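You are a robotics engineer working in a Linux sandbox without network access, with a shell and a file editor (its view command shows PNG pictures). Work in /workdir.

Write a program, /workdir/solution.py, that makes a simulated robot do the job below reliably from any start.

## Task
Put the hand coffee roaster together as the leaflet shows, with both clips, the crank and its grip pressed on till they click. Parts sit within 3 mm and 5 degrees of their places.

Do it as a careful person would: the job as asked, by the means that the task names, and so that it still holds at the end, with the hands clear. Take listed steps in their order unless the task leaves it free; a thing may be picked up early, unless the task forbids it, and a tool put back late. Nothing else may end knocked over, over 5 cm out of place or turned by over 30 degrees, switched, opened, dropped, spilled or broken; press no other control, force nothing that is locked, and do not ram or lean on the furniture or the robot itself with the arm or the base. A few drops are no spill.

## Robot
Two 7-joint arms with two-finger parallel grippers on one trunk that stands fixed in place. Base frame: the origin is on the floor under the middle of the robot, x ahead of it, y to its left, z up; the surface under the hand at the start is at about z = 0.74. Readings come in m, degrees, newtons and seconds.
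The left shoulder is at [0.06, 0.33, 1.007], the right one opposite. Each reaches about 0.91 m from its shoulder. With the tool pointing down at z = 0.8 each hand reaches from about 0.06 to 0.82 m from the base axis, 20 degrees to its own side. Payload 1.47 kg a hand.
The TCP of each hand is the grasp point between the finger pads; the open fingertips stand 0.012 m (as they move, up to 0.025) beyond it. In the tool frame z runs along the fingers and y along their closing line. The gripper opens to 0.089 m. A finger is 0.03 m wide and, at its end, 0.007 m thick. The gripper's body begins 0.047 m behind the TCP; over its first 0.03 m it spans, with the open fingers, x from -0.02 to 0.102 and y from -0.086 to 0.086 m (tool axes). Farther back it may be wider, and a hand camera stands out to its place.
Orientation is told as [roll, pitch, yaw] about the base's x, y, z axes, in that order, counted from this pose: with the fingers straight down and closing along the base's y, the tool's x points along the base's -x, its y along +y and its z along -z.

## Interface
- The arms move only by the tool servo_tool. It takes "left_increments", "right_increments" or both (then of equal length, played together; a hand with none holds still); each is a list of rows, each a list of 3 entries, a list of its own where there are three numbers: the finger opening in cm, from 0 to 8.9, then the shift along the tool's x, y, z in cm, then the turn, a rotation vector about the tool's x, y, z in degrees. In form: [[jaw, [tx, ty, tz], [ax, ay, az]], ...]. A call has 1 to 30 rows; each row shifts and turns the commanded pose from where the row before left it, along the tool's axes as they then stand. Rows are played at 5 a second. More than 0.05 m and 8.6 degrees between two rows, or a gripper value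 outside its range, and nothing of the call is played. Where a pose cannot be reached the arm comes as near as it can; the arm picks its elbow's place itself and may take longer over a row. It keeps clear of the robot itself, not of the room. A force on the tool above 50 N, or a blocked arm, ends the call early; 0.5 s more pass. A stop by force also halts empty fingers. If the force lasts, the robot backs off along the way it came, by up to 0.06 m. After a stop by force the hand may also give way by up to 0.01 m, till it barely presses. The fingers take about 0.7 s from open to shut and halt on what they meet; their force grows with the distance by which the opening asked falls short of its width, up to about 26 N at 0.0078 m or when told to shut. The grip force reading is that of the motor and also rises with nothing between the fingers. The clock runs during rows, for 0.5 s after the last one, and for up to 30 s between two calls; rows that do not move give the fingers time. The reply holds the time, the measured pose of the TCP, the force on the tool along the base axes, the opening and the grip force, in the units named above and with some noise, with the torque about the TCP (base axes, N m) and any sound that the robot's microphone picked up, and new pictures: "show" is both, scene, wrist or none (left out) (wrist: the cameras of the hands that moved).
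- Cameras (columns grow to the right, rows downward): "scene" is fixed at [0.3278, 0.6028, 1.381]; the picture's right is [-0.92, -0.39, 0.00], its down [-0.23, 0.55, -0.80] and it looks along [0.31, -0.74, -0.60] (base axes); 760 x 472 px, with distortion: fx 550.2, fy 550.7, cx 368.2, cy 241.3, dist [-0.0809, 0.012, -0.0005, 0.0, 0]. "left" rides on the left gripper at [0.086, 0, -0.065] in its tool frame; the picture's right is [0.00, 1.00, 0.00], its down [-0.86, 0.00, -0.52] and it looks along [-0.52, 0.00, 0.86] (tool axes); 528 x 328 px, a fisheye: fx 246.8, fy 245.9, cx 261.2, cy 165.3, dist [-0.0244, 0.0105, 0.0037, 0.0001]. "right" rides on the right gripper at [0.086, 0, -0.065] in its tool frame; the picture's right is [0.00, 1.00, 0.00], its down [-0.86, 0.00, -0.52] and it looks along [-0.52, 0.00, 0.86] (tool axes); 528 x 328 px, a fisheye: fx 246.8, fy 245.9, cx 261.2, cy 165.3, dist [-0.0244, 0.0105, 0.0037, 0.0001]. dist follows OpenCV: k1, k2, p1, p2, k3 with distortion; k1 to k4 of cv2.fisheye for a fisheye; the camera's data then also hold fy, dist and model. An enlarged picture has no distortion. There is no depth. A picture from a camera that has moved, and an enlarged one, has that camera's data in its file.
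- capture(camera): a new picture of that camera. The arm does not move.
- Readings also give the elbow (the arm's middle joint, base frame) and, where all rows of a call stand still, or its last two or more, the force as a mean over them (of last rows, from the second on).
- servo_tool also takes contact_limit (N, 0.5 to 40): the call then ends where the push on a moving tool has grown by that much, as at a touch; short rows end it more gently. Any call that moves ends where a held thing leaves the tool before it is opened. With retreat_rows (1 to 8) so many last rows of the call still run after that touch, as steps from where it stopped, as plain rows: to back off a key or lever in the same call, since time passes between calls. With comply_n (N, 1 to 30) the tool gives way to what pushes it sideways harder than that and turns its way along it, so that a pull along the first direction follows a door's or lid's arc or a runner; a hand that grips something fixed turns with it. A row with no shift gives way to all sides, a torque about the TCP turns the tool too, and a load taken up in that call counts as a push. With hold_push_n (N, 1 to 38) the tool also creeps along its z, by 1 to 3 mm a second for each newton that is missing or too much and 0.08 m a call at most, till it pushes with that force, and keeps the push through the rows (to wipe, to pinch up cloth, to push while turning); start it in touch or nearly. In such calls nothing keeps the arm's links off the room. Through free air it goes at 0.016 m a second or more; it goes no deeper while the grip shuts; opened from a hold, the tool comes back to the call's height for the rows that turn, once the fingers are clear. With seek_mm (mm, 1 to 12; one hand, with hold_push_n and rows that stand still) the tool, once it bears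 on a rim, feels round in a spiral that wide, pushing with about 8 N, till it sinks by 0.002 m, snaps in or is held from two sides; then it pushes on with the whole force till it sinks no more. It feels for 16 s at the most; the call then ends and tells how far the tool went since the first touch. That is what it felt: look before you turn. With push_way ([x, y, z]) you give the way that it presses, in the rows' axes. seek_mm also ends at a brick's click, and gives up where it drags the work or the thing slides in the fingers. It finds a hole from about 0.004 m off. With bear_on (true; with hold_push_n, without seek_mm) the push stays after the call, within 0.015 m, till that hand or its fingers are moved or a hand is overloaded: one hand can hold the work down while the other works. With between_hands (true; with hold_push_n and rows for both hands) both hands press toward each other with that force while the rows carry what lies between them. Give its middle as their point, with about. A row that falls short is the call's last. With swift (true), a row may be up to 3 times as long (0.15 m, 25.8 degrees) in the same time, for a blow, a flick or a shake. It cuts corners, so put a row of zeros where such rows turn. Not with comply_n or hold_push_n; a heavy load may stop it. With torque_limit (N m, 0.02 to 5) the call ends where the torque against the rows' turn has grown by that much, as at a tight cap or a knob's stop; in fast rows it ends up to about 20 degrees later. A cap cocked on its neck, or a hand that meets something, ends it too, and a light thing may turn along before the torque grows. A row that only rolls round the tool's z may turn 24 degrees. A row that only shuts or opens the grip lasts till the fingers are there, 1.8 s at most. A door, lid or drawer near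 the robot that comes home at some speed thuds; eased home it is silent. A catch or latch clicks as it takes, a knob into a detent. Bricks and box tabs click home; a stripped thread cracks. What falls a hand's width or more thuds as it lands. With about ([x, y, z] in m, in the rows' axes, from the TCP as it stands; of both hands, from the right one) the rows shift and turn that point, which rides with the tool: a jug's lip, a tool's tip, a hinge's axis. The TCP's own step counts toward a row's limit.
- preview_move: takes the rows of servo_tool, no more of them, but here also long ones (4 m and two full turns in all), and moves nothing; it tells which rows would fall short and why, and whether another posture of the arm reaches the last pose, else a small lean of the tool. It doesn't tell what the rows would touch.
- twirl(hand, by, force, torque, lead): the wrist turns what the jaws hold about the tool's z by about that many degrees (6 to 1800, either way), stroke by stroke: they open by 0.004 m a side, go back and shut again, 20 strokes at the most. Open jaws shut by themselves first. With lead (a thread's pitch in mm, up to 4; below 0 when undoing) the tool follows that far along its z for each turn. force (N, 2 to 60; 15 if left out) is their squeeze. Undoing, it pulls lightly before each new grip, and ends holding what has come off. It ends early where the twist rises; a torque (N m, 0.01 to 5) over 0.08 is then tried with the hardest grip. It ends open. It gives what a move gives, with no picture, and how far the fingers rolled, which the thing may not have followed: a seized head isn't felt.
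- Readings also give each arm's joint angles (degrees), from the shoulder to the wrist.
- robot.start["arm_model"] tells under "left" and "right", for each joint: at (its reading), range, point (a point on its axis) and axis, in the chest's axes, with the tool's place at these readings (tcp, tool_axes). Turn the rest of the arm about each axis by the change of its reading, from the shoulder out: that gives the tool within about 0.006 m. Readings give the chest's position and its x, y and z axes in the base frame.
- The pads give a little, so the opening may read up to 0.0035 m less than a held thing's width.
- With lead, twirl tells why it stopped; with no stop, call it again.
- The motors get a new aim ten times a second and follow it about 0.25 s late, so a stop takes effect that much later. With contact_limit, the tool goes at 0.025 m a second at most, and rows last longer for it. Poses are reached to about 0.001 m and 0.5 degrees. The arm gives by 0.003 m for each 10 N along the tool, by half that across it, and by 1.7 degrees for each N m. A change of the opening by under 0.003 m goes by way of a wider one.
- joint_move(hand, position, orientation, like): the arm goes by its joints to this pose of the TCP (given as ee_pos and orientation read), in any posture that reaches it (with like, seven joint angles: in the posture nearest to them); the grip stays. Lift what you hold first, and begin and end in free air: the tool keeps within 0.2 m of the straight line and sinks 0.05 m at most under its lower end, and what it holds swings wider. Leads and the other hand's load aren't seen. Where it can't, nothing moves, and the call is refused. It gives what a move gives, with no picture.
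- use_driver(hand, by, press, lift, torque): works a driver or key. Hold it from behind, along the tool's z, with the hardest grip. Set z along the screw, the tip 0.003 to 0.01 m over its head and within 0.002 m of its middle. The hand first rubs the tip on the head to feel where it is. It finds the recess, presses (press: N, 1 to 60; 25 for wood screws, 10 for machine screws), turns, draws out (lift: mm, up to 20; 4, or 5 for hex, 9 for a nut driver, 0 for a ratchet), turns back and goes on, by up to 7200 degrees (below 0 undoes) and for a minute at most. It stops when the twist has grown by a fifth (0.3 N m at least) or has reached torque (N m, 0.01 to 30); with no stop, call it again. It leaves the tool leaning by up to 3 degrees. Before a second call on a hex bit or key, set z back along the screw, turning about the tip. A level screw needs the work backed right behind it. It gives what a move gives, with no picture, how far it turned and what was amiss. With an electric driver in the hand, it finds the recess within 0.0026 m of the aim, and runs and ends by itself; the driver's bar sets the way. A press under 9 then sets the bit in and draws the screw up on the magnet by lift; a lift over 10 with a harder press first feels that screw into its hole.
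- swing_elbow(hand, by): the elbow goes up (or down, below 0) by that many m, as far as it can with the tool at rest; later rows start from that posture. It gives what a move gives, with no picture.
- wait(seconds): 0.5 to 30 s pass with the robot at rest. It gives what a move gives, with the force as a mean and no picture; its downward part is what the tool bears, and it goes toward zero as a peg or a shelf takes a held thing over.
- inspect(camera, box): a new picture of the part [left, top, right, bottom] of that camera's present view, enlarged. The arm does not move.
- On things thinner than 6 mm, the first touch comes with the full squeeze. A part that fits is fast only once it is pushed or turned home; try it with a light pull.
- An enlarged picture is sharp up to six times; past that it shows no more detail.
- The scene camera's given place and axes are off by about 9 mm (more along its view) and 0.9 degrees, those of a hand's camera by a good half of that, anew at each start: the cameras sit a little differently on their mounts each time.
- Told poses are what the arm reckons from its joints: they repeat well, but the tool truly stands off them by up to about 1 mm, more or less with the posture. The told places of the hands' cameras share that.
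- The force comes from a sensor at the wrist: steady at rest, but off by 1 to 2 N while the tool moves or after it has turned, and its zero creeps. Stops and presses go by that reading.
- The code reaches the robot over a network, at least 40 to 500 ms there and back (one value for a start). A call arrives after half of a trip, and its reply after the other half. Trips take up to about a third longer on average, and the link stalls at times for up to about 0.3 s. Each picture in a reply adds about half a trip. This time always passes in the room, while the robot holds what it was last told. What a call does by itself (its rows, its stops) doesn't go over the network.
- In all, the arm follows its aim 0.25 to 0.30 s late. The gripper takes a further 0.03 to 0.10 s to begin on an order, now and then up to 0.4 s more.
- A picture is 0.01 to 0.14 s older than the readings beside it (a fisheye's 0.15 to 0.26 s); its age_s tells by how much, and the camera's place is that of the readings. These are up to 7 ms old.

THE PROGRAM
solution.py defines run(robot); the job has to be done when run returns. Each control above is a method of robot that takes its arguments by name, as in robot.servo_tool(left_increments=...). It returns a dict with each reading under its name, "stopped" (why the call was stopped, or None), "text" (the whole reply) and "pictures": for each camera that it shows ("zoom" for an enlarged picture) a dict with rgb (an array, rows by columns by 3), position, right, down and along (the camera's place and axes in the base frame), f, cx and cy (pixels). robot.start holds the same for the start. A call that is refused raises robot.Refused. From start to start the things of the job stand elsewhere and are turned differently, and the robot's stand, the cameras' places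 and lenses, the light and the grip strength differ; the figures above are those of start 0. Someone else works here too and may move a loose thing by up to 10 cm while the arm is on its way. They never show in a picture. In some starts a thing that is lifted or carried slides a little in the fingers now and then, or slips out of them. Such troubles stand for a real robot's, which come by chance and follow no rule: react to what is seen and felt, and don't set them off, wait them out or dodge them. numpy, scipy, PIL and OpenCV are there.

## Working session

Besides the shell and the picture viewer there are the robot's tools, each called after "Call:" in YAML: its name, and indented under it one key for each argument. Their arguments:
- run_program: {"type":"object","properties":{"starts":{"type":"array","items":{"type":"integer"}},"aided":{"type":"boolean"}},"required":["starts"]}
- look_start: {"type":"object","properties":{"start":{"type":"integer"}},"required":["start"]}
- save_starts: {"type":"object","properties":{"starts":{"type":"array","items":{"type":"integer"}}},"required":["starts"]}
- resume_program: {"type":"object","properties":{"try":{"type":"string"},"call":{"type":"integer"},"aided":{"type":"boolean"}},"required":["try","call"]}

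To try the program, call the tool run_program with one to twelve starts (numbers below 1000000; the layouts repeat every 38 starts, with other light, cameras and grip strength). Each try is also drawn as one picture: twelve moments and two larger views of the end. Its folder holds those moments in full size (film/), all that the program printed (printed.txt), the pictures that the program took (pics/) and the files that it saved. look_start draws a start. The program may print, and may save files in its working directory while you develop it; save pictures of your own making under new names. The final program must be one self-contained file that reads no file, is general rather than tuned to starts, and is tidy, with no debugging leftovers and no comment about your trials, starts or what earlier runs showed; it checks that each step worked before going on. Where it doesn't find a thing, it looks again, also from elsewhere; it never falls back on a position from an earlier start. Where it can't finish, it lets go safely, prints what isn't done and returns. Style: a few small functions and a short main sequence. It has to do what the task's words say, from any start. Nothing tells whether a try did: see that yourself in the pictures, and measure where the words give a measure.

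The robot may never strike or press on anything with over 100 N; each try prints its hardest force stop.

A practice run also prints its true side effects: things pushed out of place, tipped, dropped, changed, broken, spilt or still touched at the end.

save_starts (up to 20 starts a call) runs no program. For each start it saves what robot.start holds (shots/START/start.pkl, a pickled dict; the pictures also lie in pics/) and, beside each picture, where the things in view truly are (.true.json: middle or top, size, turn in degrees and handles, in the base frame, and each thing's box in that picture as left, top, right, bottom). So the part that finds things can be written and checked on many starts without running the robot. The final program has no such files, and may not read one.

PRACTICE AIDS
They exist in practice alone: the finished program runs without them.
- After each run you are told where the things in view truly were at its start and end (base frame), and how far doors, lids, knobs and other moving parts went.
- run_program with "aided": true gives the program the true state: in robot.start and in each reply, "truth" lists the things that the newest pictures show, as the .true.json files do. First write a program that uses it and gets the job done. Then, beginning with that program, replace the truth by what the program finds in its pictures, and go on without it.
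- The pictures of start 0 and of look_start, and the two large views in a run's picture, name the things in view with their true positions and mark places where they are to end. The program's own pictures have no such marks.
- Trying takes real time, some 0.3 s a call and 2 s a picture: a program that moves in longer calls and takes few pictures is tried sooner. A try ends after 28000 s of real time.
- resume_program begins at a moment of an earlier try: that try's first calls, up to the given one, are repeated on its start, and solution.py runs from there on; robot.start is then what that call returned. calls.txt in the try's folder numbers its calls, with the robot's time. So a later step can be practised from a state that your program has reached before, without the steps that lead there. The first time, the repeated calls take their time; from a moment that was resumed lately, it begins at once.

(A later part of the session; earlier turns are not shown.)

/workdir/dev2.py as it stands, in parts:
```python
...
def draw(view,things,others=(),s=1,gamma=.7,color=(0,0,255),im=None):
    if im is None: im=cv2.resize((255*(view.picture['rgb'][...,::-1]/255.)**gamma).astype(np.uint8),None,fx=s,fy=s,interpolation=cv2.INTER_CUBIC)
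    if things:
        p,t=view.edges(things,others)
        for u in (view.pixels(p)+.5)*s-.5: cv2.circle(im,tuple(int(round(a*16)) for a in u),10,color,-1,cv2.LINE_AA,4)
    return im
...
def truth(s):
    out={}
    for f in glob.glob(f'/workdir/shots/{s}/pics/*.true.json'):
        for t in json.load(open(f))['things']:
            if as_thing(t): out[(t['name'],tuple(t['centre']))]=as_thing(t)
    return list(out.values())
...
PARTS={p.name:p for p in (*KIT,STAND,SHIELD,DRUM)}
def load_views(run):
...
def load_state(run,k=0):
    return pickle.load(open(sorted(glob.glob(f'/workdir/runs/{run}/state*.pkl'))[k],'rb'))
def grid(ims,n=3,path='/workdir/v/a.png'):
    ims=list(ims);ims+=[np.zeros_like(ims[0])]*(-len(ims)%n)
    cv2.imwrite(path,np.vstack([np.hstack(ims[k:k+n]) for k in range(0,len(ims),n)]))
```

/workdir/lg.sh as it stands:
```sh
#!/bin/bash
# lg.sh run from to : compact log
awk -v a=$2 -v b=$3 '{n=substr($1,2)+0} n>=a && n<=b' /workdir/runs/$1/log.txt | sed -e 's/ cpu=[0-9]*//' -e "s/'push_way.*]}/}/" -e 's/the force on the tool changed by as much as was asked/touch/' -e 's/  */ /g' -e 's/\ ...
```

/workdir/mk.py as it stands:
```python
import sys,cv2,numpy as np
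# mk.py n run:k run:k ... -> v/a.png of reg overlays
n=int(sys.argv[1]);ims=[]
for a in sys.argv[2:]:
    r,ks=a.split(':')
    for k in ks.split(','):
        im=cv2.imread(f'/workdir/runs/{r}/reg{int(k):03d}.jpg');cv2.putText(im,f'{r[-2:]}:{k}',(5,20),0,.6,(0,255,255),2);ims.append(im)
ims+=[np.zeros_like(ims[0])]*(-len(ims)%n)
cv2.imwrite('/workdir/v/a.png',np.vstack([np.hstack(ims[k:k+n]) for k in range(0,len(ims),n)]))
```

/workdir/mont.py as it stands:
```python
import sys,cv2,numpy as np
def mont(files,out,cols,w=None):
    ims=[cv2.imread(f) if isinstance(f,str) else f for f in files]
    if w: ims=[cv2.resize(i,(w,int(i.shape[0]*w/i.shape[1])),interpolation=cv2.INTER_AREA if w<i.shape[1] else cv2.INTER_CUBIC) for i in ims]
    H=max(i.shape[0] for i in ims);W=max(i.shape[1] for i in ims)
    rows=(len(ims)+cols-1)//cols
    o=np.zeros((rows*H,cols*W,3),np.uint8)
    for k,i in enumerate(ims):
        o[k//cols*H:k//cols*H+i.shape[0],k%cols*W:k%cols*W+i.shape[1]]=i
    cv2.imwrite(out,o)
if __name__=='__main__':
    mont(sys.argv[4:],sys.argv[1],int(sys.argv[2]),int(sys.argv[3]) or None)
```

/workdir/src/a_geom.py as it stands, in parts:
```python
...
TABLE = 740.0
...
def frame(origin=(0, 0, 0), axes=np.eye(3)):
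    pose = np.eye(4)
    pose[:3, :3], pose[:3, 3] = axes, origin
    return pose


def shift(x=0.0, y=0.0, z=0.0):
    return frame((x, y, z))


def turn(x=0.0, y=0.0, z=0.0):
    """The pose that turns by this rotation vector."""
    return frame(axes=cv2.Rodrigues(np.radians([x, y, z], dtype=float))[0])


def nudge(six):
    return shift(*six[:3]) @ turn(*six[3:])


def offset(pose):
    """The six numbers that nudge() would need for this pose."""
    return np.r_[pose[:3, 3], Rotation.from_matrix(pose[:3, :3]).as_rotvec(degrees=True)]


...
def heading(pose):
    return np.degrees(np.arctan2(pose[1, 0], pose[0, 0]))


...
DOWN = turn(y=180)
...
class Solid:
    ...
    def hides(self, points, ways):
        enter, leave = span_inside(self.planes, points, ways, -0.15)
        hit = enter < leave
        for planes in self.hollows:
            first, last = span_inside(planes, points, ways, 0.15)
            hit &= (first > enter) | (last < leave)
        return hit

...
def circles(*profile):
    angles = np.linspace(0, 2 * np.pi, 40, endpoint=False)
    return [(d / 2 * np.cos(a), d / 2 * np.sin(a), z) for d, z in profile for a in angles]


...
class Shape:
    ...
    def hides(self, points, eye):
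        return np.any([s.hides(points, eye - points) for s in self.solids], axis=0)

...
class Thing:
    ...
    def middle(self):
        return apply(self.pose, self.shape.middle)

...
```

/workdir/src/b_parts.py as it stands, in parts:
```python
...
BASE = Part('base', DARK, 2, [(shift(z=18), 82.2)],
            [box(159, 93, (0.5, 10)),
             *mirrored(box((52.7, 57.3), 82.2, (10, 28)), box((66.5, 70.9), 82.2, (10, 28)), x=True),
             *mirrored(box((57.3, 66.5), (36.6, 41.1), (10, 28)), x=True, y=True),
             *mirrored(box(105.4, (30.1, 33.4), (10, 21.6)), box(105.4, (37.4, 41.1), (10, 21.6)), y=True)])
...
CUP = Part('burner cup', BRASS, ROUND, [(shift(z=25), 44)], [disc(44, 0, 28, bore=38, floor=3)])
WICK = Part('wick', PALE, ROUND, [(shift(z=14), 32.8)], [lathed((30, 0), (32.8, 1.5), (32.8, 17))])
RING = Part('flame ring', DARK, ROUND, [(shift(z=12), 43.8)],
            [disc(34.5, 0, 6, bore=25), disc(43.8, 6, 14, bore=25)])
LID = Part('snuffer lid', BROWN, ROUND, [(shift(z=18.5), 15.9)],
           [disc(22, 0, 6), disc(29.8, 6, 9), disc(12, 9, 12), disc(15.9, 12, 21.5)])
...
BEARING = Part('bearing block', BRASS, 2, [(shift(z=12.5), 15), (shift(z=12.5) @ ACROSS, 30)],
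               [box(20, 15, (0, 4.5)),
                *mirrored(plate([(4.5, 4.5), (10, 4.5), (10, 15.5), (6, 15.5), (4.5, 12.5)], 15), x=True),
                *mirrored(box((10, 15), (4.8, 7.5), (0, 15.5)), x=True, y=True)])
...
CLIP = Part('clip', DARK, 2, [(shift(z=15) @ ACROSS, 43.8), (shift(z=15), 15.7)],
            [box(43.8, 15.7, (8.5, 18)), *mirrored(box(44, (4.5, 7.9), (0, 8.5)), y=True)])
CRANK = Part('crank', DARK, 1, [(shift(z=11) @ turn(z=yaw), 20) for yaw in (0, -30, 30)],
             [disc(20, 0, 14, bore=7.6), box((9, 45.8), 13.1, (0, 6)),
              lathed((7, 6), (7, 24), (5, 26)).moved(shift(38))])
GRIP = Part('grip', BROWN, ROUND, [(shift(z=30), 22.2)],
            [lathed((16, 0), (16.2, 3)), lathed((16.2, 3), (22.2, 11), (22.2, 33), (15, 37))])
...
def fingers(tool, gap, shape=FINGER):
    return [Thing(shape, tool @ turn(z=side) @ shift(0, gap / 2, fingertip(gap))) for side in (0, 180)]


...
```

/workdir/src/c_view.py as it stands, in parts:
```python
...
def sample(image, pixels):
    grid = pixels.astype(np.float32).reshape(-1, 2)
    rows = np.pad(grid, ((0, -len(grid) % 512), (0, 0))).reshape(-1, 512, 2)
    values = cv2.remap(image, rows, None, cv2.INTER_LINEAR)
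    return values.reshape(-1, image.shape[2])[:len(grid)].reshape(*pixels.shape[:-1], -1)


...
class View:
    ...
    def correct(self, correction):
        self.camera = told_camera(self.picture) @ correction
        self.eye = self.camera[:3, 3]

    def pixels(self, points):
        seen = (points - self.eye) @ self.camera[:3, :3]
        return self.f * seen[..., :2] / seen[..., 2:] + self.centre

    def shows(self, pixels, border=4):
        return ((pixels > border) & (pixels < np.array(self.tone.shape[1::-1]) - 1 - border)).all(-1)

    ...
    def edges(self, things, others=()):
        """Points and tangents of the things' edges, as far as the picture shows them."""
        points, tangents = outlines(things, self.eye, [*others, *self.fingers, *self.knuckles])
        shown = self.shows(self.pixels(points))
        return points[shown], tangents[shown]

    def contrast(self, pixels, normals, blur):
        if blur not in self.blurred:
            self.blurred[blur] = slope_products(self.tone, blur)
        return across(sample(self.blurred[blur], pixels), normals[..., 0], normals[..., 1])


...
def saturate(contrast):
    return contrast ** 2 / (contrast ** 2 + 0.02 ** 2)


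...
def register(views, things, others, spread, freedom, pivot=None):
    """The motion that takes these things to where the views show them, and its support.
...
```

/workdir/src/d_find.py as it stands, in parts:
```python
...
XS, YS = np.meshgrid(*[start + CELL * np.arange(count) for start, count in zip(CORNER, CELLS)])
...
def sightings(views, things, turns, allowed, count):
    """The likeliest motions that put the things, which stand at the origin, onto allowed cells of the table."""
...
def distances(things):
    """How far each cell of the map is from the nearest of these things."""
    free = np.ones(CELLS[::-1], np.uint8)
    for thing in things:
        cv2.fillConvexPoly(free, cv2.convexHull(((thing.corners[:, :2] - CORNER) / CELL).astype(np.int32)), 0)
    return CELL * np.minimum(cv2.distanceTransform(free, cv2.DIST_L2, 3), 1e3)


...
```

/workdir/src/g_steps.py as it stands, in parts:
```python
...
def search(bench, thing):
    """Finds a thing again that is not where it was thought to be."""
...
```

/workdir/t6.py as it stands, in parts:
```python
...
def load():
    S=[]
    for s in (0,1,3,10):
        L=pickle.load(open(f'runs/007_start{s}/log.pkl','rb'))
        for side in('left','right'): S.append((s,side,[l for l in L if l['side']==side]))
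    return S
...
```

View /workdir/v/a.png

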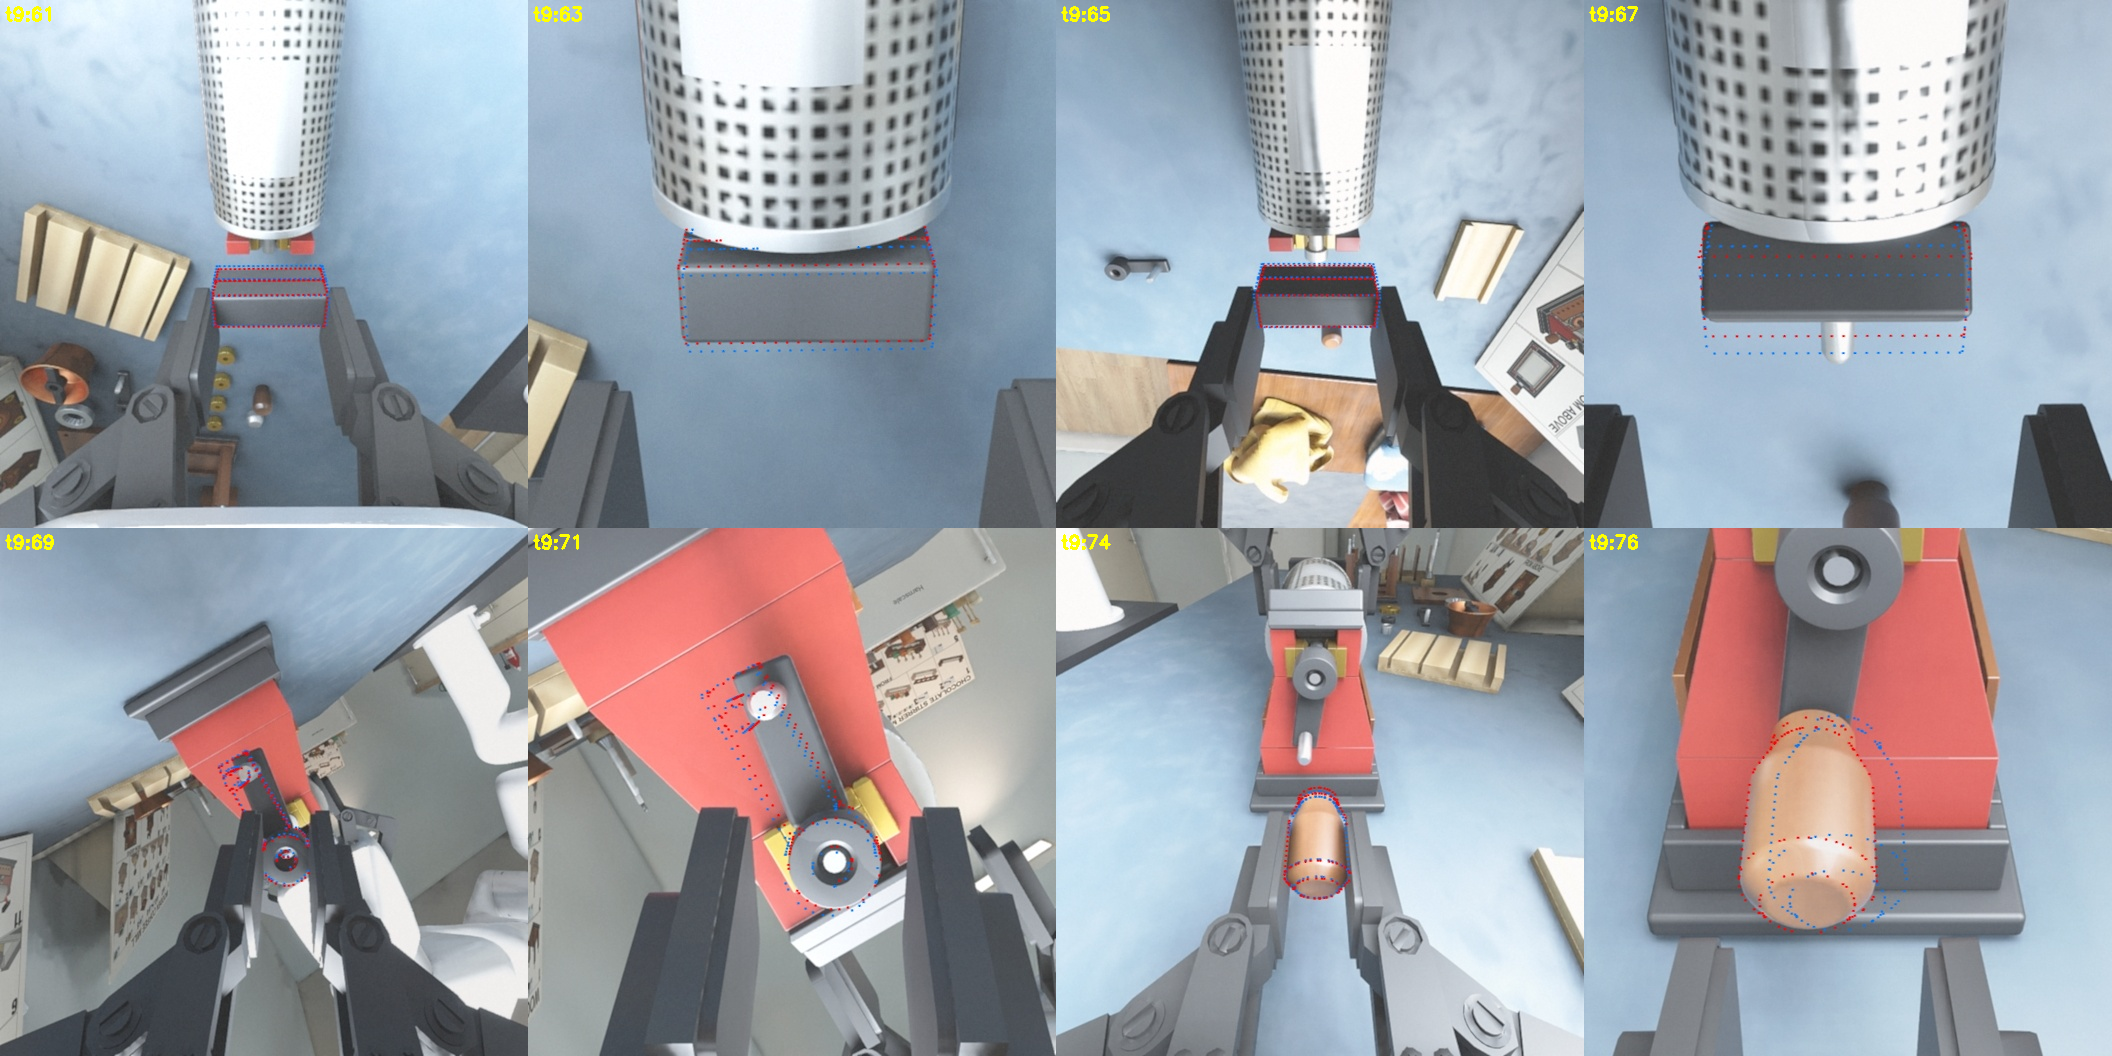

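```bash
cd /workdir
cat > t17.py <<'E'
from dev2 import *
E=[];D=[]
for r in sorted(glob.glob('runs/009*')):
    cmd={};last={}
    for n,name,side,rows,opts,stop,p,o in pickle.load(open(r+'/calls.pkl','rb')):
        M=frame(1000*p,Rotation.from_euler('xyz',o,degrees=True).as_matrix())@DOWN
        if name!='servo_tool' or stop or side not in cmd or 'hold_push_n' in opts: cmd[side]=M;last[side]=None;ok=False;continue
        C=cmd[side]
        for j,t,a in rows: C=C@nudge(np.r_[10*np.array(t),a])
        cmd[side]=C;e=np.r_[(M-C)[:3,3],offset(M@inv(C))[3:]]
        moved=sum(norm(t) for _,t,_ in rows)*10
        if norm(e)<4:
            E.append((moved,*e))
            if last[side] is not None: D.append((moved,*last[side],*e))
            last[side]=e
        else: cmd[side]=M;last[side]=None
E=np.array(E);D=np.array(D)
for lo,hi in ((0,.01),(.01,3),(3,40),(40,2000)):
    k=(E[:,0]>=lo)&(E[:,0]<hi);d=D[(D[:,0]>=lo)&(D[:,0]<hi)];print(lo,hi,k.sum(),'mean',E[k,1:].mean(0),'sd',E[k,1:].std(0),'sd of change',(d[:,7:]-d[:,1:7]).std(0))
E
export OMP_NUM_THREADS=1 OPENBLAS_NUM_THREADS=1; python3 t17.py; for s in 5 6 11; do n=$(grep -m1 "TROUBLE.*shield stops" runs/009_start$s/log.txt | sed 's/\[\([0-9]*\).*/\1/'); ./lg.sh 009_start$s $((n-11)) $n | grep -e plan -e REG -e "cl: 4" -e seek -e "servo . [45] "; done
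```

```text
0 0.01 306 mean [ 0.   -0.04  0.07 -0.02  0.   -0.01] sd [0.68 0.53 0.71 0.15 0.15 0.17] sd of change [0.24 0.26 0.41 0.13 0.12 0.11]
0.01 3 130 mean [-0.07 -0.05 -0.06 -0.03  0.   -0.02] sd [0.84 0.67 0.9  0.19 0.19 0.22] sd of change [0.38 0.39 0.41 0.16 0.16 0.19]
3 40 402 mean [-0.09 -0.07 -0.05 -0.03 -0.   -0.01] sd [0.85 0.66 0.95 0.18 0.19 0.2 ] sd of change [0.41 0.41 0.48 0.17 0.16 0.17]
40 2000 926 mean [-0.06 -0.05 -0.15 -0.04  0.   -0.01] sd [0.77 0.62 0.84 0.17 0.18 0.18] sd of change [0.56 0.51 0.63 0.14 0.15 0.15]
[160 t=324] REG 38 confirm wind shield 1 moved [0.5 1.8 -0. 0. 0. -0.1] at [685.5 199.6 772. ] sup 0.77
[165 t=332] servo l 4 p [685.5 195.8 859. ] [-0.2 -19.6 91.7] F [-0.4 0.5 -1.2] gap 2.9 18.9 
[167 t=335] REG 39 check_grasp wind shield 1 moved [-0.3 -2.4 -0.6 -1.2 0.1 -0.1] at [385.2 54.4 819.6] sup 0.63
[167 t=335] REG 40 measure_seat base 1 moved [-0.6 -0.3 -0. 0. 0. -0.1] at [420.5 49.1 754.2] sup 0.65
[168 t=337] servo l 4 p [385.4 52.9 831.5] [0.1 -21.1 80. ] F [-0.3 -0.1 -0.8] gap 2.9 18.3 
[169 t=339] servo l 12 {cl: 4} p [385.3 53.5 824.8] [0.2 -21.1 80. ] F [0.2 0.1 -0.5] gap 2.9 17.9 STOP stopped in row 6 (left hand): touch; 
[170 t=343] servo l 10 {'hold_push_n': 10, 'seek_mm': 3, } p [384.9 48.2 816.1] [0.4 -24.4 79.9] F [0.3 0.3 -0.1] gap 2.9 17.9 STOP the left tool went since the first touch: [-0.0006, -0.003
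[165 t=356] REG 37 confirm wind shield 1 moved [-1.8 7.3 -0. 0. 0. -0.2] at [638.2 71.1 772. ] sup 0.65
[170 t=363] servo l 4 p [638.4 74.2 859.9] [0.2 19.9 93.6] F [-0.8 -0.4 -0.4] gap 2.6 25.1 
[172 t=366] REG 38 check_grasp wind shield 1 moved [-0.1 -3.8 -4.8 -6.1 0.1 -0.2] at [574.7 -104.3 815.3] sup 0.76
[172 t=366] REG 39 measure_seat base 1 moved [0.3 -0.9 0.1 0. 0. 0. ] at [539.2 -101.9 754.4] sup 0.61
[173 t=368] servo l 4 p [575. -99.9 835.7] [0. 13.8 88.7] F [0. -0.2 0.2] gap 2.6 24.9 
[174 t=370] servo l 12 {cl: 4} p [575.1 -100.2 835.4] [0. 14. 88.8] F [0.6 0.3 0.1] gap 2.6 25.1 STOP stopped in row 4 (left hand): touch; 
[175 t=376] servo l 10 {'hold_push_n': 10, 'seek_mm': 3, } p [575. -101.5 828.9] [0.1 19.6 88.5] F [0.6 -0.1 0.5] gap 2.6 25.1 STOP the left tool went since the first touch: [-0.0007, -0.000
[157 t=340] REG 38 confirm wind shield 1 moved [0.9 2.9 0. 0. 0. 0.4] at [629.8 264.5 772. ] sup 0.81
[162 t=347] servo l 4 p [628.9 262. 863.2] [-0.1 10. -91.6] F [-0.1 -0.1 -0.6] gap 2.8 24.8 
[164 t=350] REG 39 check_grasp wind shield 1 moved [-0. 1.2 -0. 0.9 0. -0. ] at [606.8 46.7 819.9] sup 0.58
[164 t=350] REG 40 measure_seat base 1 moved [-0.6 -0.2 0.1 0. 0. 0. ] at [569.6 44.5 754.4] sup 0.62
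[165 t=352] servo l 4 p [604.8 42.4 835.4] [0.1 9.1 -88.3] F [0. -0.1 -0.7] gap 2.8 24.8 
[166 t=354] servo l 12 {cl: 4} p [605.9 41.4 829.8] [0.1 9. -88.4] F [-0.2 0.2 0.8] gap 2.8 25.3 STOP stopped in row 6 (left hand): touch; 
[167 t=364] servo l 10 {'hold_push_n': 10, 'seek_mm': 3, } p [605.5 50.5 820.7] [-0.4 4. -88.6] F [-0.1 0.2 -0.5] gap 2.8 25.4 STOP the left tool went since the first touch: [0.0, 0.0089, -0
```

```bash
cd /workdir
for s in 8 5; do n=$(grep -m1 "13, 'clip" runs/009_start$s/log.txt | sed 's/\[\([0-9]*\).*/\1/'); m=$(grep -m1 "14, 'crank" runs/009_start$s/log.txt | sed 's/\[\([0-9]*\).*/\1/');./lg.sh 009_start$s $((n-18)) $m | grep -e "REG.*[tg]" -e "cl: [43]" -e seek -e thud| grep -v confirm | cut -c1-130; done; ls runs/006_start1/pics | wc -l; python3 - <<'E'
import pickle
L=pickle.load(open('/workdir/runs/006_start1/log.pkl','rb'));print([l['name'] for l in L])
E
ls runs/00[2-5]*/pics | tr '\n' ' ' | sed 's/[0-9]*_[a-z_0-9]*.json//g' | cut -c1-900
```

```text
[275 t=589] REG 60 fit_part drum 1 moved [1. -0.9 -0.1 -0.2 0.1 -0.4] at [548.8 -19. 846.9] sup 0.72
[286 t=618] REG 62 check_grasp clip 1 moved [0.4 2. -2.7 4. -0.8 0. ] at [560.8 54.1 893.4] sup 0.66
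[286 t=618] REG 63 measure_seat stand 1 moved [0.7 -0.1 -0. 0. 0. -0. ] at [561. 52.2 806. ] sup 0.71
[288 t=622] servo l 8 {cl: 4} p [563. 59.7 896.5] [-0.1 4.1 79.9] F [0.1 0. 0.2] gap 44.0 24.1 STOP stopped in row 6 (left hand): 
[289 t=626] servo l 15 {cl: 30} p [563.3 56.7 891.4] [-0.3 4.8 79.6] F [-7.1 1.5 22.7] gap 44.0 24.8 
[292 t=630] REG 64 fit_part clip 1 moved [0.5 0.1 0. 0.1 -0. 0.1] at [560.8 52.4 862.5] sup 0.30
[302 t=651] REG 66 check_grasp clip 1 moved [-0.5 -2.8 -3.6 -4.4 0.8 -0. ] at [537.9 -72.2 892.1] sup 0.72
[302 t=651] REG 67 measure_seat stand 1 moved [1.5 0.2 -0. 0. 0. -0. ] at [540.1 -69.6 806. ] sup 0.65
[304 t=655] servo r 8 {cl: 4} p [539.8 -75.8 896.7] [0. 4.4 -100.2] F [-0.1 0.1 0.2] gap 44.0 25.0 STOP stopped in row 7 (right ha
[305 t=658] servo r 14 {cl: 30} p [540.2 -73. 891.2] [0.5 5.2 -99.9] F [-1.9 0.1 20.6] gap 44.0 24.9 
[308 t=662] REG 68 fit_part clip 1 moved [2.3 1.7 0. 0. -0.1 -0.1] at [540.9 -68.1 862.5] sup 0.24
[293 t=600] REG 62 fit_part drum 1 moved [-0.5 1.5 -0.1 -0.5 0.1 0.2] at [422.3 60.2 846.9] sup 0.69
[303 t=622] REG 64 check_grasp clip 1 moved [0.3 1.7 -2.1 1.7 -0.3 0. ] at [410.3 -10.6 894.1] sup 0.59
[303 t=622] REG 65 measure_seat stand 1 moved [-0.9 -0.7 0. 0. 0. -0. ] at [409.5 -12.4 806. ] sup 0.69
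[305 t=626] servo l 8 {cl: 4} p [408.4 -21.3 897.4] [-0.1 1.6 80.2] F [-0.4 0.1 0.3] gap 44.1 20.6 STOP stopped in row 6 (left han
[306 t=629] servo l 15 {cl: 30} p [409. -23.7 885.4] [0. 1.9 80.2] F [-1.4 0.1 12.5] gap 44.1 20.9 
[307 t=631] servo l 2 p [408.8 -23.8 885.6] [0.1 1.9 80.2] F [0.6 -0.4 0.2] gap 47.1 0.1 heard: thud
[309 t=632] REG 66 fit_part clip 1 moved [0.3 2.7 0.1 0.2 0. 0.2] at [410.8 -9. 862.6] sup 0.26
[318 t=649] REG 68 check_grasp clip 1 moved [0.3 1.3 -2.2 4. -0.7 0.1] at [430.7 111.8 895.2] sup 0.73
[318 t=649] REG 69 measure_seat stand 1 moved [0.1 0.3 -0. 0. 0. 0. ] at [431.8 110.7 806. ] sup 0.64
[320 t=653] servo l 8 {cl: 4} p [433.2 119. 895.9] [0.2 4.1 79.7] F [0.4 0. 0.1] gap 44.1 20.5 STOP stopped in row 5 (left hand): 
[321 t=656] servo l 15 {cl: 30} p [434.2 117.3 885. ] [-0.1 4.2 79.5] F [-4.8 1.2 15.9] gap 44.1 21.2 
[324 t=660] REG 70 fit_part clip 1 moved [-0.1 -4.2 -0. 0.1 0. -0.2] at [431.7 106.3 862.5] sup 0.23
100
['base', 'base', 'base', 'base', 'base', 'base', 'base', 'block', 'block', 'block', 'block', 'grip', 'crank', 'crank', 'crank', 'crank', 'clip', 'clip', 'drum', 'drum', 'drum', 'drumend', 'drumend', 'drumend', 'drumend2', 'drumend2', 'ring', 'ring', 'base', 'base', 'base', 'base', 'base', 'cup', 'cup', 'cup', 'wick', 'wick', 'lid', 'lid', 'lid', 'pan', 'rack', 'rack', 'rack', 'standtop', 'shield']
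runs/002_start1/pics:  000_left.png  000_right.png  000_scene.png  runs/003_start1/pics:  000_left.png  000_right.png  000_scene.png  001_zoom.png  002_zoom.png  003_zoom.png  004_zoom.png  005_zoom.png  006_zoom.png  007_zoom.png  runs/004_start1/pics:  000_left.png  000_right.png  000_scene.png  001_zoom.png  002_zoom.png  003_zoom.png  004_zoom.png  005_zoom.png  006_zoom.png  007_zoom.png  008_zoom.png  009_zoom.png  010_zoom.png  011_zoom.png  012_zoom.png  013_zoom.png  014_zoom.png  runs/005_start1/pics:  000_left.png  000_right.png  000_scene.png  003_zoom.png  006_zoom.png  008_zoom.png  011_zoom.png  013_zoom.png  017_zoom.png  020_zoom.png  023_zoom.png  025_zoom.png  028_zoom.png  030_zoom.png  032_zoom.png  033_right.png 
```

```bash
cd /workdir; python3 - <<'E'
import pickle,cv2,numpy as np
L=pickle.load(open('/workdir/runs/006_start1/log.pkl','rb'))
g=lambda im:(255*(im[...,::-1]/255.)**.6).astype(np.uint8)
ims=[g(l['pic']['rgb']) for l in L if l['name'] in('clip','grip')]
ims.append(cv2.resize(cv2.imread('runs/009_start9/reg061.jpg')[220:370,195:345],(528,528),interpolation=cv2.INTER_CUBIC))
ims+=[cv2.imread(f'runs/009_start9/reg0{k}.jpg') for k in (64,72)]
cv2.imwrite('v/a.png',np.vstack([np.hstack(ims[:3]),np.hstack(ims[3:])]))
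E
```

```text
(no output)
```

View /workdir/v/a.png

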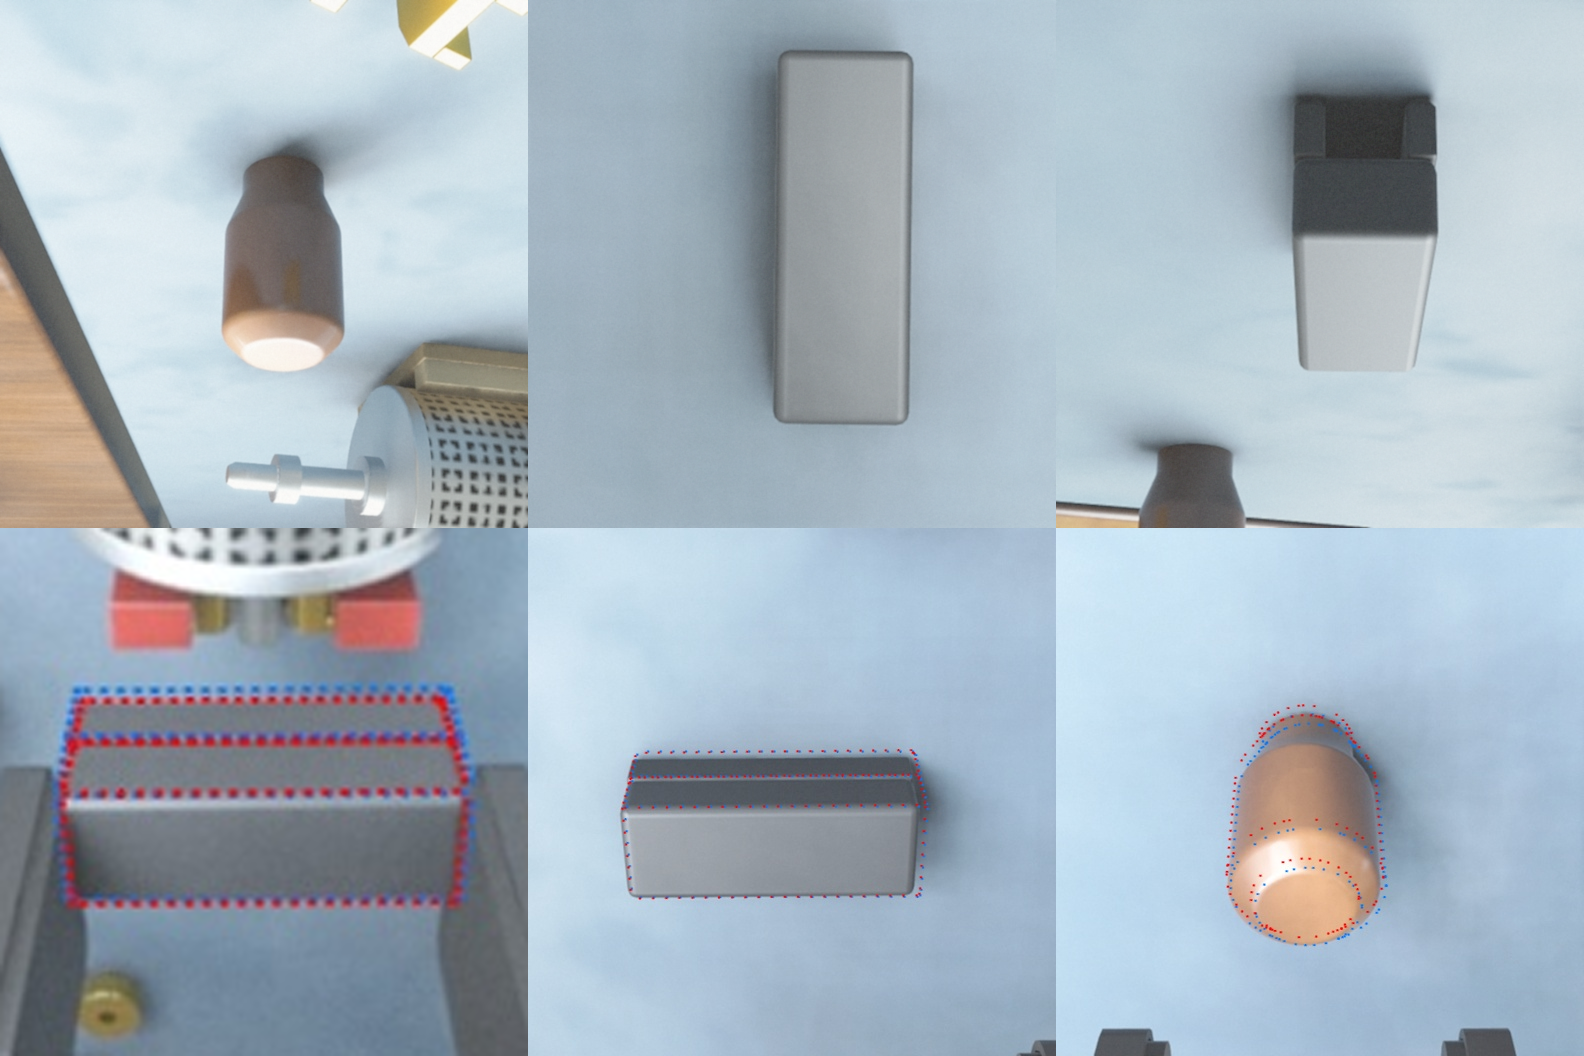

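```bash
cd /workdir
cat > t18.py <<'E'
from dev2 import *
import sys,re
for r in sorted(glob.glob(f'runs/{sys.argv[1]}*')):
    s=int(r.split('start')[1]);T=truth(s);out=[]
    for l in open(r+'/log.txt'):
        m=re.search(r'stock (.*) \[(.*)\] (-?\d+)',l)
        if m and m[1] not in('rack','cradle','grip'):
            p=np.array(m[2].split(),float);c=[t for t in T if t.shape.name==m[1]]
            if not c: continue
            t=min(c,key=lambda t:norm(t.middle-p));e=norm((t.middle-p)[:2]);per=360/len(t.shape.symmetries);a=(int(m[3])-heading(t.pose)+per/2)%per-per/2
            if e>4 or (abs(a)>4 and not t.shape.round): out.append(f'{m[1]} {p[:2]} e{e:.0f} a{a:.0f}')
    print(s,out)
E
export OMP_NUM_THREADS=1 OPENBLAS_NUM_THREADS=1; python3 t18.py 009; for s in 1 6 11; do grep -B2 -m1 "TROUBLE.*clip is not" runs/009_start$s/log.txt | grep REG | cut -c1-130; done; grep -B3 -m1 "TROUBLE.*does not get" runs/009_start5/log.txt | cut -c1-420; grep "plan crank" runs/009_start5/log.txt | cut -c1-150 | head -3;  for s in 1 6 8; do grep -B2 -m1 "TROUBLE.*roaster is not" runs/009_start$s/log.txt | grep REG | cut -c1-130; done; n=$(grep -m1 "TROUBLE.*stand stops" runs/009_start12/log.txt | sed 's/\[\([0-9]*\).*/\1/'); ./lg.sh 009_start12 $((n-11)) $n | grep -e plan -e REG -e "cl: 4" -e seek -e "servo . [45] " | cut -c1-140; grep corr runs/009_start12/log.txt
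```

```text
0 ['drum [ 770.9 -262. ] e4 a1', 'bearing block [ 906.4 -300.4] e340 a-63']
1 ['clip [770.2 340.3] e523 a-33']
11 ['clip [721.5 422.9] e379 a33']
12 ['bearing block [ 901.7 -119.7] e213 a13']
13 ['clip [793.4 146.7] e362 a42']
2 ['wick [502.5 321.7] e272 a-4', 'flame ring [583.1 338.5] e74 a-6', 'snuffer lid [629.7 390.8] e73 a1']
5 []
6 ['clip [864.2 361.1] e599 a-71']
8 []
9 []
[252 t=504 cpu=55]   REG 62 confirm clip 1 moved [-8.   8.3 -0.   0.   0.   7.1] at [762.1 348.6 749. ] sup 0.13
[292 t=640 cpu=64]   REG 60 confirm clip 1 moved [-1.2  0.2 -0.1  0.   0.  -0.2] at [ 332.5 -104.   748.9] sup 0.35
[328 t=739 cpu=62]   REG 70 confirm clip 1 moved [-8.2 -8.  -0.   0.   0.  -0.1] at [713.3 415.  749. ] sup 0.15
[346 t=708 cpu=64] servo r 30  p [457.3 116.8 956.9] [  38.7   -5.9 -156.8] F [ 0.3  0.3 -1.1] gap 18.8 20.9 q [ 61.  67.   1.  18. -32. 120.  26.]  right hand out of reach, approached as far as the arm can: row 20 (row 20: the arm is stretched; short by 0.017 m and 5.0 degrees)
[347 t=709 cpu=64] servo r 11  p [456.1 115.4 969.9] [  38.9   -5.4 -156.8] F [ 0.3  0.4 -0.9] gap 18.8 21.0 q [ 61.  64.  -0.  22. -31. 120.  26.]  right hand out of reach, approached as far as the arm can: row 2 (row 2: the arm is stretched; short by 0.024 m and 7.0 degrees)
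[348 t=710 cpu=64] servo r 10  p [454.8 118.5 970.5] [  38.8   -5.9 -155.3] F [ 0.6  0.3 -0.9] gap 18.8 21.1 q [ 62.  64.  -1.  22. -31. 119.  25.]  right hand out of reach, approached as far as the arm can: row 2 (row 2: the arm is stretched; short by 0.019 m and 6.0 degrees)
[348 t=710 cpu=64]   TROUBLE in fit_part the right hand does not get to its place
[324 t=660 cpu=63]   plan crank right w 20 grasp [ -6.9   4.   32.4  -0.   -0.  -30. ] posture [559.4  50.8  84.9] [355.1  29.4  49.7]
[337 t=687 cpu=64]   plan crank right w 20 grasp [-16.7   9.6  26.5 -88.2  23.6 125.9] posture [ 588.4  109.7 -157. ] [581.   77.6  -2.2]
[360 t=739 cpu=69]   plan crank right w 20 grasp [-15.    8.7  25.8 -88.2  23.6 125.9] posture [ 594.5  111.4 -157.5] [580.4  77.3  -2.3]
[274 t=554 cpu=61]   REG 64 check_grasp crank 1 moved [ 0.4  1.7  0.5  0.3 -0.2  0.1] at [ 468.8 -175.8  829.9] sup 0.70
[274 t=554 cpu=61]   REG 65 measure_seat drum 1 moved [0. 0. 0. 0. 0. 0.] at [488.9 -60.5 847. ] sup 0.00
[348 t=774 cpu=77]   REG 67 check_grasp crank 1 moved [ 0.1  0.   0.3  0.1 -0.1  0.1] at [ 536.3 -230.6  829.8] sup 0.67
[348 t=774 cpu=77]   REG 68 measure_seat drum 1 moved [0. 0. 0. 0. 0. 0.] at [ 538.7 -110.5  847. ] sup 0.00
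[327 t=710 cpu=60]   REG 70 check_grasp crank 1 moved [ 0.4  2.3 -0.  -3.8  0.6 -2.3] at [ 527.6 -134.   828.6] sup 0.41
[327 t=710 cpu=60]   REG 71 measure_seat drum 1 moved [0. 0. 0. 0. 0. 0.] at [547.8 -18.1 847. ] sup 0.00
[136 t=315] REG 30 confirm stand 1 moved [-1.1 -0.5 0. 0. 0. -0. ] at [731.8 196.2 802. ] sup 0.71
[141 t=322] servo l 4 p [732.2 196. 905.8] [-0.3 -0.1 -86.2] F [0.5 -0.3 -0.5] gap 8.1 27.7 
[143 t=328] REG 31 check_grasp stand 1 moved [1.5 -0.3 -0.1 -0.1 0.4 -0.1] at [541.4 -104.3 849.2] sup 0.77
[143 t=328] REG 32 measure_seat base 1 moved [-2. 0.1 0. 0. 0. 0. ] at [548.2 -42.2 754.3] sup 0.40
[144 t=330] servo l 4 p [535.3 -103.2 876.5] [-0.2 0.5 170.2] F [-0.5 -0.2 -1.1] gap 8.1 27.9 
[145 t=331] servo l 12 {cl: 4} p [535.5 -103.5 872.6] [-0.2 0.6 169.6] F [0. 0. -0.2] gap 8.1 27.4 STOP stopped in row 5 (left hand): touch;
[146 t=348] servo l 10 {'hold_push_n': 10, 'seek_mm': 3, } p [535.9 -104.8 870.3] [-0.4 1. 168.2] F [1.4 1.4 5.1] gap 8.1 27.5 the left tool
[56 t=129 cpu=34]   corr [[-1.58, -2.05, 4.19, 0.23, 0.47, 0.36], [-1.11, 1.22, -10.54, -0.5, -0.41, 0.38]] base [550.2 -42.3 740. ] 79.9387123996599
```

```bash
cd /workdir
cat > t19.py <<'E'
from dev2 import *
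import sys,re
def survey_views(r):
    V=[v for v in load_views(r) if v.who=='overlook'][:8];return V
def known(r,s):
    T=truth(s)
    for l in open(f'runs/{r}/log.txt'):
        m=re.search(r'stock (rack|cradle|grip) \[(.*)\] (-?\d+)',l)
        if m:
            p=np.array(m[2].split(),float);P=PARTS[m[1]];T.append(Thing(P,shift(p[0],p[1],740)@turn(z=int(m[3]))@shift(-P.middle[0],-P.middle[1])))
    return T
if __name__=='__main__':
  ims=[]
  for r,names in (('009_start0',['bearing block']),('009_start1',['clip']),('009_start11',['clip']),('009_start12',['bearing block']),('009_start13',['clip']),('009_start2',['wick']),('009_start6',['clip'])):
    s=int(r.split('start')[1]);V=survey_views(r);T=known(r,s)
    for nm in names:
        P=PARTS[nm];true=[t for t in T if t.shape is P];oth=[t for t in T if t.shape is not P]
        allowed=(distances(oth)>6)&(XS<910)&(abs(YS)<420);tw=0 if P.round else 150/P.radius;out=[]
        for k,g in enumerate(list(sightings(V,[Thing(P,np.eye(4))],len(P.symmetries),allowed,10))+[t.pose for t in true]):
            m,su=register(V,[Thing(P,g)],oth,(3,3,0,0,0,tw),(2,2,1,0,0,tw/2));t=Thing(P,m@g);ok=min(norm(t.middle-u.middle) for u in true)<8
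            out.append(('|' if k==10 else '')+('*' if ok else '')+'%.2f'%su)
            if k>=10:
                for v in [v for v in V if v.shows(v.pixels(t.middle),30)][:3]:
                    c=(v.pixels(t.middle)*2).astype(int);im=draw(v,[t],oth,s=2);ims.append(im[c[1]-60:c[1]+60,c[0]-60:c[0]+60])
        print(s,nm,*out)
  grid(ims,12)
E
export OMP_NUM_THREADS=1 OPENBLAS_NUM_THREADS=1; python3 t19.py
```

```text
0 bearing block *0.49 *0.52 0.51 0.33 0.18 0.26 0.16 0.25 0.16 0.22 |*0.52 *0.49
1 clip 0.34 *0.41 *0.51 0.38 0.31 0.31 0.30 0.24 0.23 0.41 |*0.41 *0.52
11 clip 0.19 0.29 *0.52 0.19 0.29 0.31 0.25 0.34 0.18 0.26 |*0.42 *0.52
12 bearing block *0.47 *0.51 0.29 0.22 0.24 0.40 0.40 0.18 0.49 0.16 |*0.47 *0.51
13 clip *0.60 0.18 0.19 0.24 0.24 0.26 0.24 0.38 0.26 0.21 |*0.61 *0.63
2 wick *0.48 0.27 0.29 0.21 0.22 0.24 0.19 0.19 0.15 0.21 |*0.48
6 clip *0.58 *0.46 0.26 0.20 0.32 0.26 0.22 0.26 0.20 0.27 |*0.58 *0.46
```

View /workdir/v/a.png

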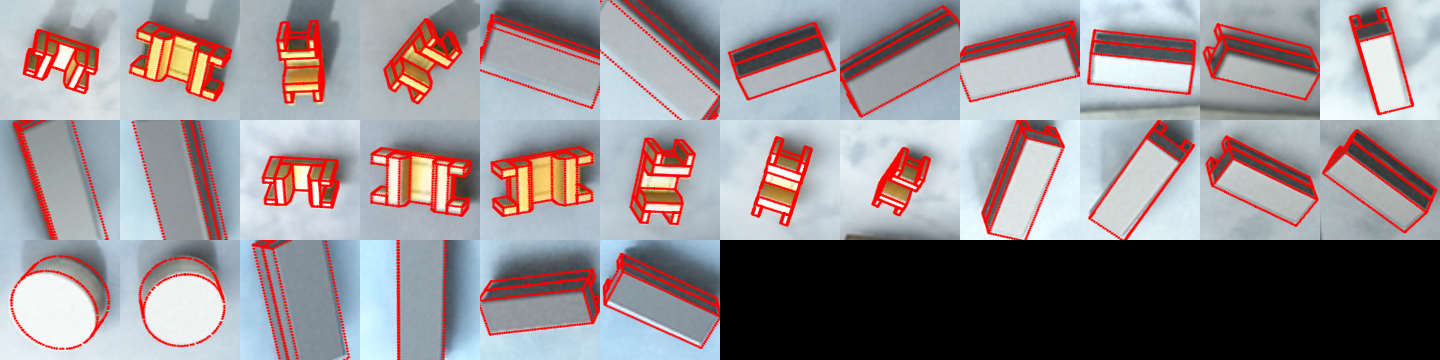

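```bash
cd /workdir; cat > t20.py <<'E'
from t19 import *
def noise(views,things):
    mid=things[0].middle;R=norm((things[0].corners-mid)[:,:2],axis=1).max()
    pts=np.array(circles((2*R+10,0),(2*R+22,0)))+(mid[0],mid[1],TABLE);out=[]
    for v in views:
        u=v.pixels(pts);k=v.shows(u)&~things[0].hides(pts,v.eye)
        if k.sum()>20 and v.shows(v.pixels(things[0].corners)).any():
            v.contrast(u[:1],u[:1],1.0);p=sample(v.blurred[1.0],u[k]);out.append(saturate(np.sqrt(p[:,0]+p[:,2])))
    return np.concatenate(out).mean() if out else 1
def colour(views,t,oth):
    out=[]
    for v in views:
        p,_=v.edges([t],oth)
        if len(p)>30:
            u=v.pixels(p);u=u.mean(0)+(u-u.mean(0))*.85;out.append(sample(v.tone,u))
    x=np.concatenate(out) if out else np.zeros((1,3));return np.median(np.c_[x[:,0]-x[:,2],x[:,0]-x[:,1],x[:,1]],0)
rows=[]
for r in sys.argv[2:]:
    s=int(r.split('start')[1]);V=survey_views(r);T=known(r,s)
    try:
        C=load_state(r)['corr']
        for v in V: v.correct(C[v.side=='right'])
    except IndexError: pass
    big=[t for t in T if t.shape.radius>50]
    for P in (CUP,WICK,RING,LID,GRIP,CRANK,BEARING,CLIP):
        true=[t for t in T if t.shape is P]
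        allowed=(distances(big)>6)&(XS<930)&(abs(YS)<450);tw=0 if P.round else 150/P.radius
        for k,g in enumerate(list(sightings(V,[Thing(P,np.eye(4))],len(P.symmetries),allowed,10))):
            m,su=register(V,[Thing(P,g)],big,(3,3,0,0,0,tw),(2,2,1,0,0,tw/2));t=Thing(P,m@g);ok=min(norm(t.middle-u.middle) for u in true)<9
            what=[u.shape.name for u in T if norm(u.middle-t.middle)<22]
            rows.append(dict(r=r,part=P.name,k=k,ok=ok,su=su,noise=noise(V,[t]),col=colour(V,t,big),pose=t.pose,n=sum(len(v.edges([t],big)[0])>30 for v in V),what=what[:1],need=len(true)))
pickle.dump(rows,open(sys.argv[1],'wb'))
E
cat > t21.py <<'E'
import pickle,numpy as np,itertools
np.set_printoptions(precision=2,suppress=True)
R=pickle.load(open('o1.pkl','rb'))+pickle.load(open('o2.pkl','rb'))
for nm,f in (('su',lambda d:d['su']),('su-n',lambda d:d['su']-d['noise']),('su-.6n-.01k',lambda d:d['su']-.6*d['noise']-.01*d['k'])):
    M=[]
    for key,g in itertools.groupby(R,lambda d:(d['r'],d['part'])):
        g=list(g);t=sorted([d for d in g if d['ok']],key=f,reverse=True)[:g[0]['need']];b=max([d for d in g if not d['ok']],key=f)
        M.append((f(t[-1])-f(b) if len(t)==g[0]['need'] else -1,key,t[-1] if t else None,b))
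    M.sort(key=lambda m:m[0]);print(nm,np.array([m[0] for m in M[:14]]))
for m,key,t,b in M[:12]: print('%.2f'%m,key[0][-2:],key[1],*[f"k{d['k']} su{d['su']:.2f} n{d['noise']:.2f} v{d['n']} {d['col']} {d['pose'][:2,3].round()} {d['what'] if not d['ok'] else ''}" for d in (t,b) if d])
E
export OMP_NUM_THREADS=1 OPENBLAS_NUM_THREADS=1; (python3 t20.py o1.pkl 009_start{0,1,2,5,6,8} & python3 t20.py o2.pkl 009_start{9,11,12,13} 008_start3; wait); python3 t21.py
```

```text
su [-1.   -1.   -1.   -0.2  -0.12 -0.06 -0.02  0.01  0.01  0.01  0.02  0.02
  0.05  0.05]
su-n [-1.   -1.   -1.   -0.13 -0.11 -0.11 -0.11 -0.11 -0.11 -0.1  -0.09 -0.09
 -0.08 -0.08]
su-.6n-.01k [-1.   -1.   -1.   -0.07 -0.01 -0.01  0.    0.03  0.03  0.03  0.05  0.05
  0.06  0.06]
-1.00 t0 clip k1 su0.61 n0.22 v4 [-0.   -0.01  4.76] [ 516. -231.]  k2 su0.34 n0.38 v2 [-0.07 -0.05  4.82] [ 668. -351.] ['clip']
-1.00 11 clip k1 su0.50 n0.23 v5 [-0.08 -0.06  4.87] [ 584. -200.]  k0 su0.19 n0.33 v2 [-0.11 -0.08  5.04] [745.  49.] ['clip']
-1.00 13 clip k0 su0.60 n0.17 v4 [-0.07 -0.06  4.99] [ 470. -206.]  k9 su0.38 n0.40 v3 [0.11 0.02 5.09] [793. 147.] []
-0.07 t8 grip k6 su0.62 n0.43 v4 [0.11 0.03 4.91] [ 624. -244.]  k2 su0.55 n0.26 v2 [0.2  0.13 4.68] [478. 408.] []
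-0.01 t1 clip k2 su0.41 n0.19 v2 [-0.08 -0.05  5.12] [ 378. -263.]  k3 su0.44 n0.19 v2 [-0.16 -0.09  4.72] [ 424. -187.] ['crank']
-0.01 t2 grip k8 su0.54 n0.42 v1 [0.02 0.05 4.83] [778. 251.]  k4 su0.47 n0.37 v4 [0.18 0.1  4.92] [469. -91.] []
0.00 t6 grip k0 su0.34 n0.62 v1 [0.55 0.29 4.77] [716. 301.]  k3 su0.30 n0.51 v3 [ 0.01 -0.02  5.11] [ 809. -104.] []
0.03 12 grip k1 su0.58 n0.51 v2 [0.22 0.16 4.61] [794.  11.]  k5 su0.48 n0.33 v2 [0.32 0.22 4.57] [528. 408.] []
0.03 t9 grip k1 su0.68 n0.45 v4 [0.13 0.09 4.84] [ 592. -192.]  k5 su0.58 n0.28 v2 [0.09 0.08 4.58] [479. 408.] []
0.03 t2 wick k0 su0.48 n0.52 v5 [-0.   -0.01  5.39] [691. 128.]  k5 su0.43 n0.41 v2 [0.07 0.05 4.94] [581. 330.] ['snuffer lid']
0.05 t3 grip k1 su0.60 n0.57 v6 [0.1  0.08 4.65] [ 644. -111.]  k4 su0.39 n0.25 v2 [-0.03 -0.03  4.64] [521. 429.] []
0.05 t0 bearing block k1 su0.39 n0.23 v4 [0.59 0.09 4.98] [469.  29.]  k2 su0.51 n0.50 v1 [0.08 0.01 5.19] [ 909. -302.] []
```

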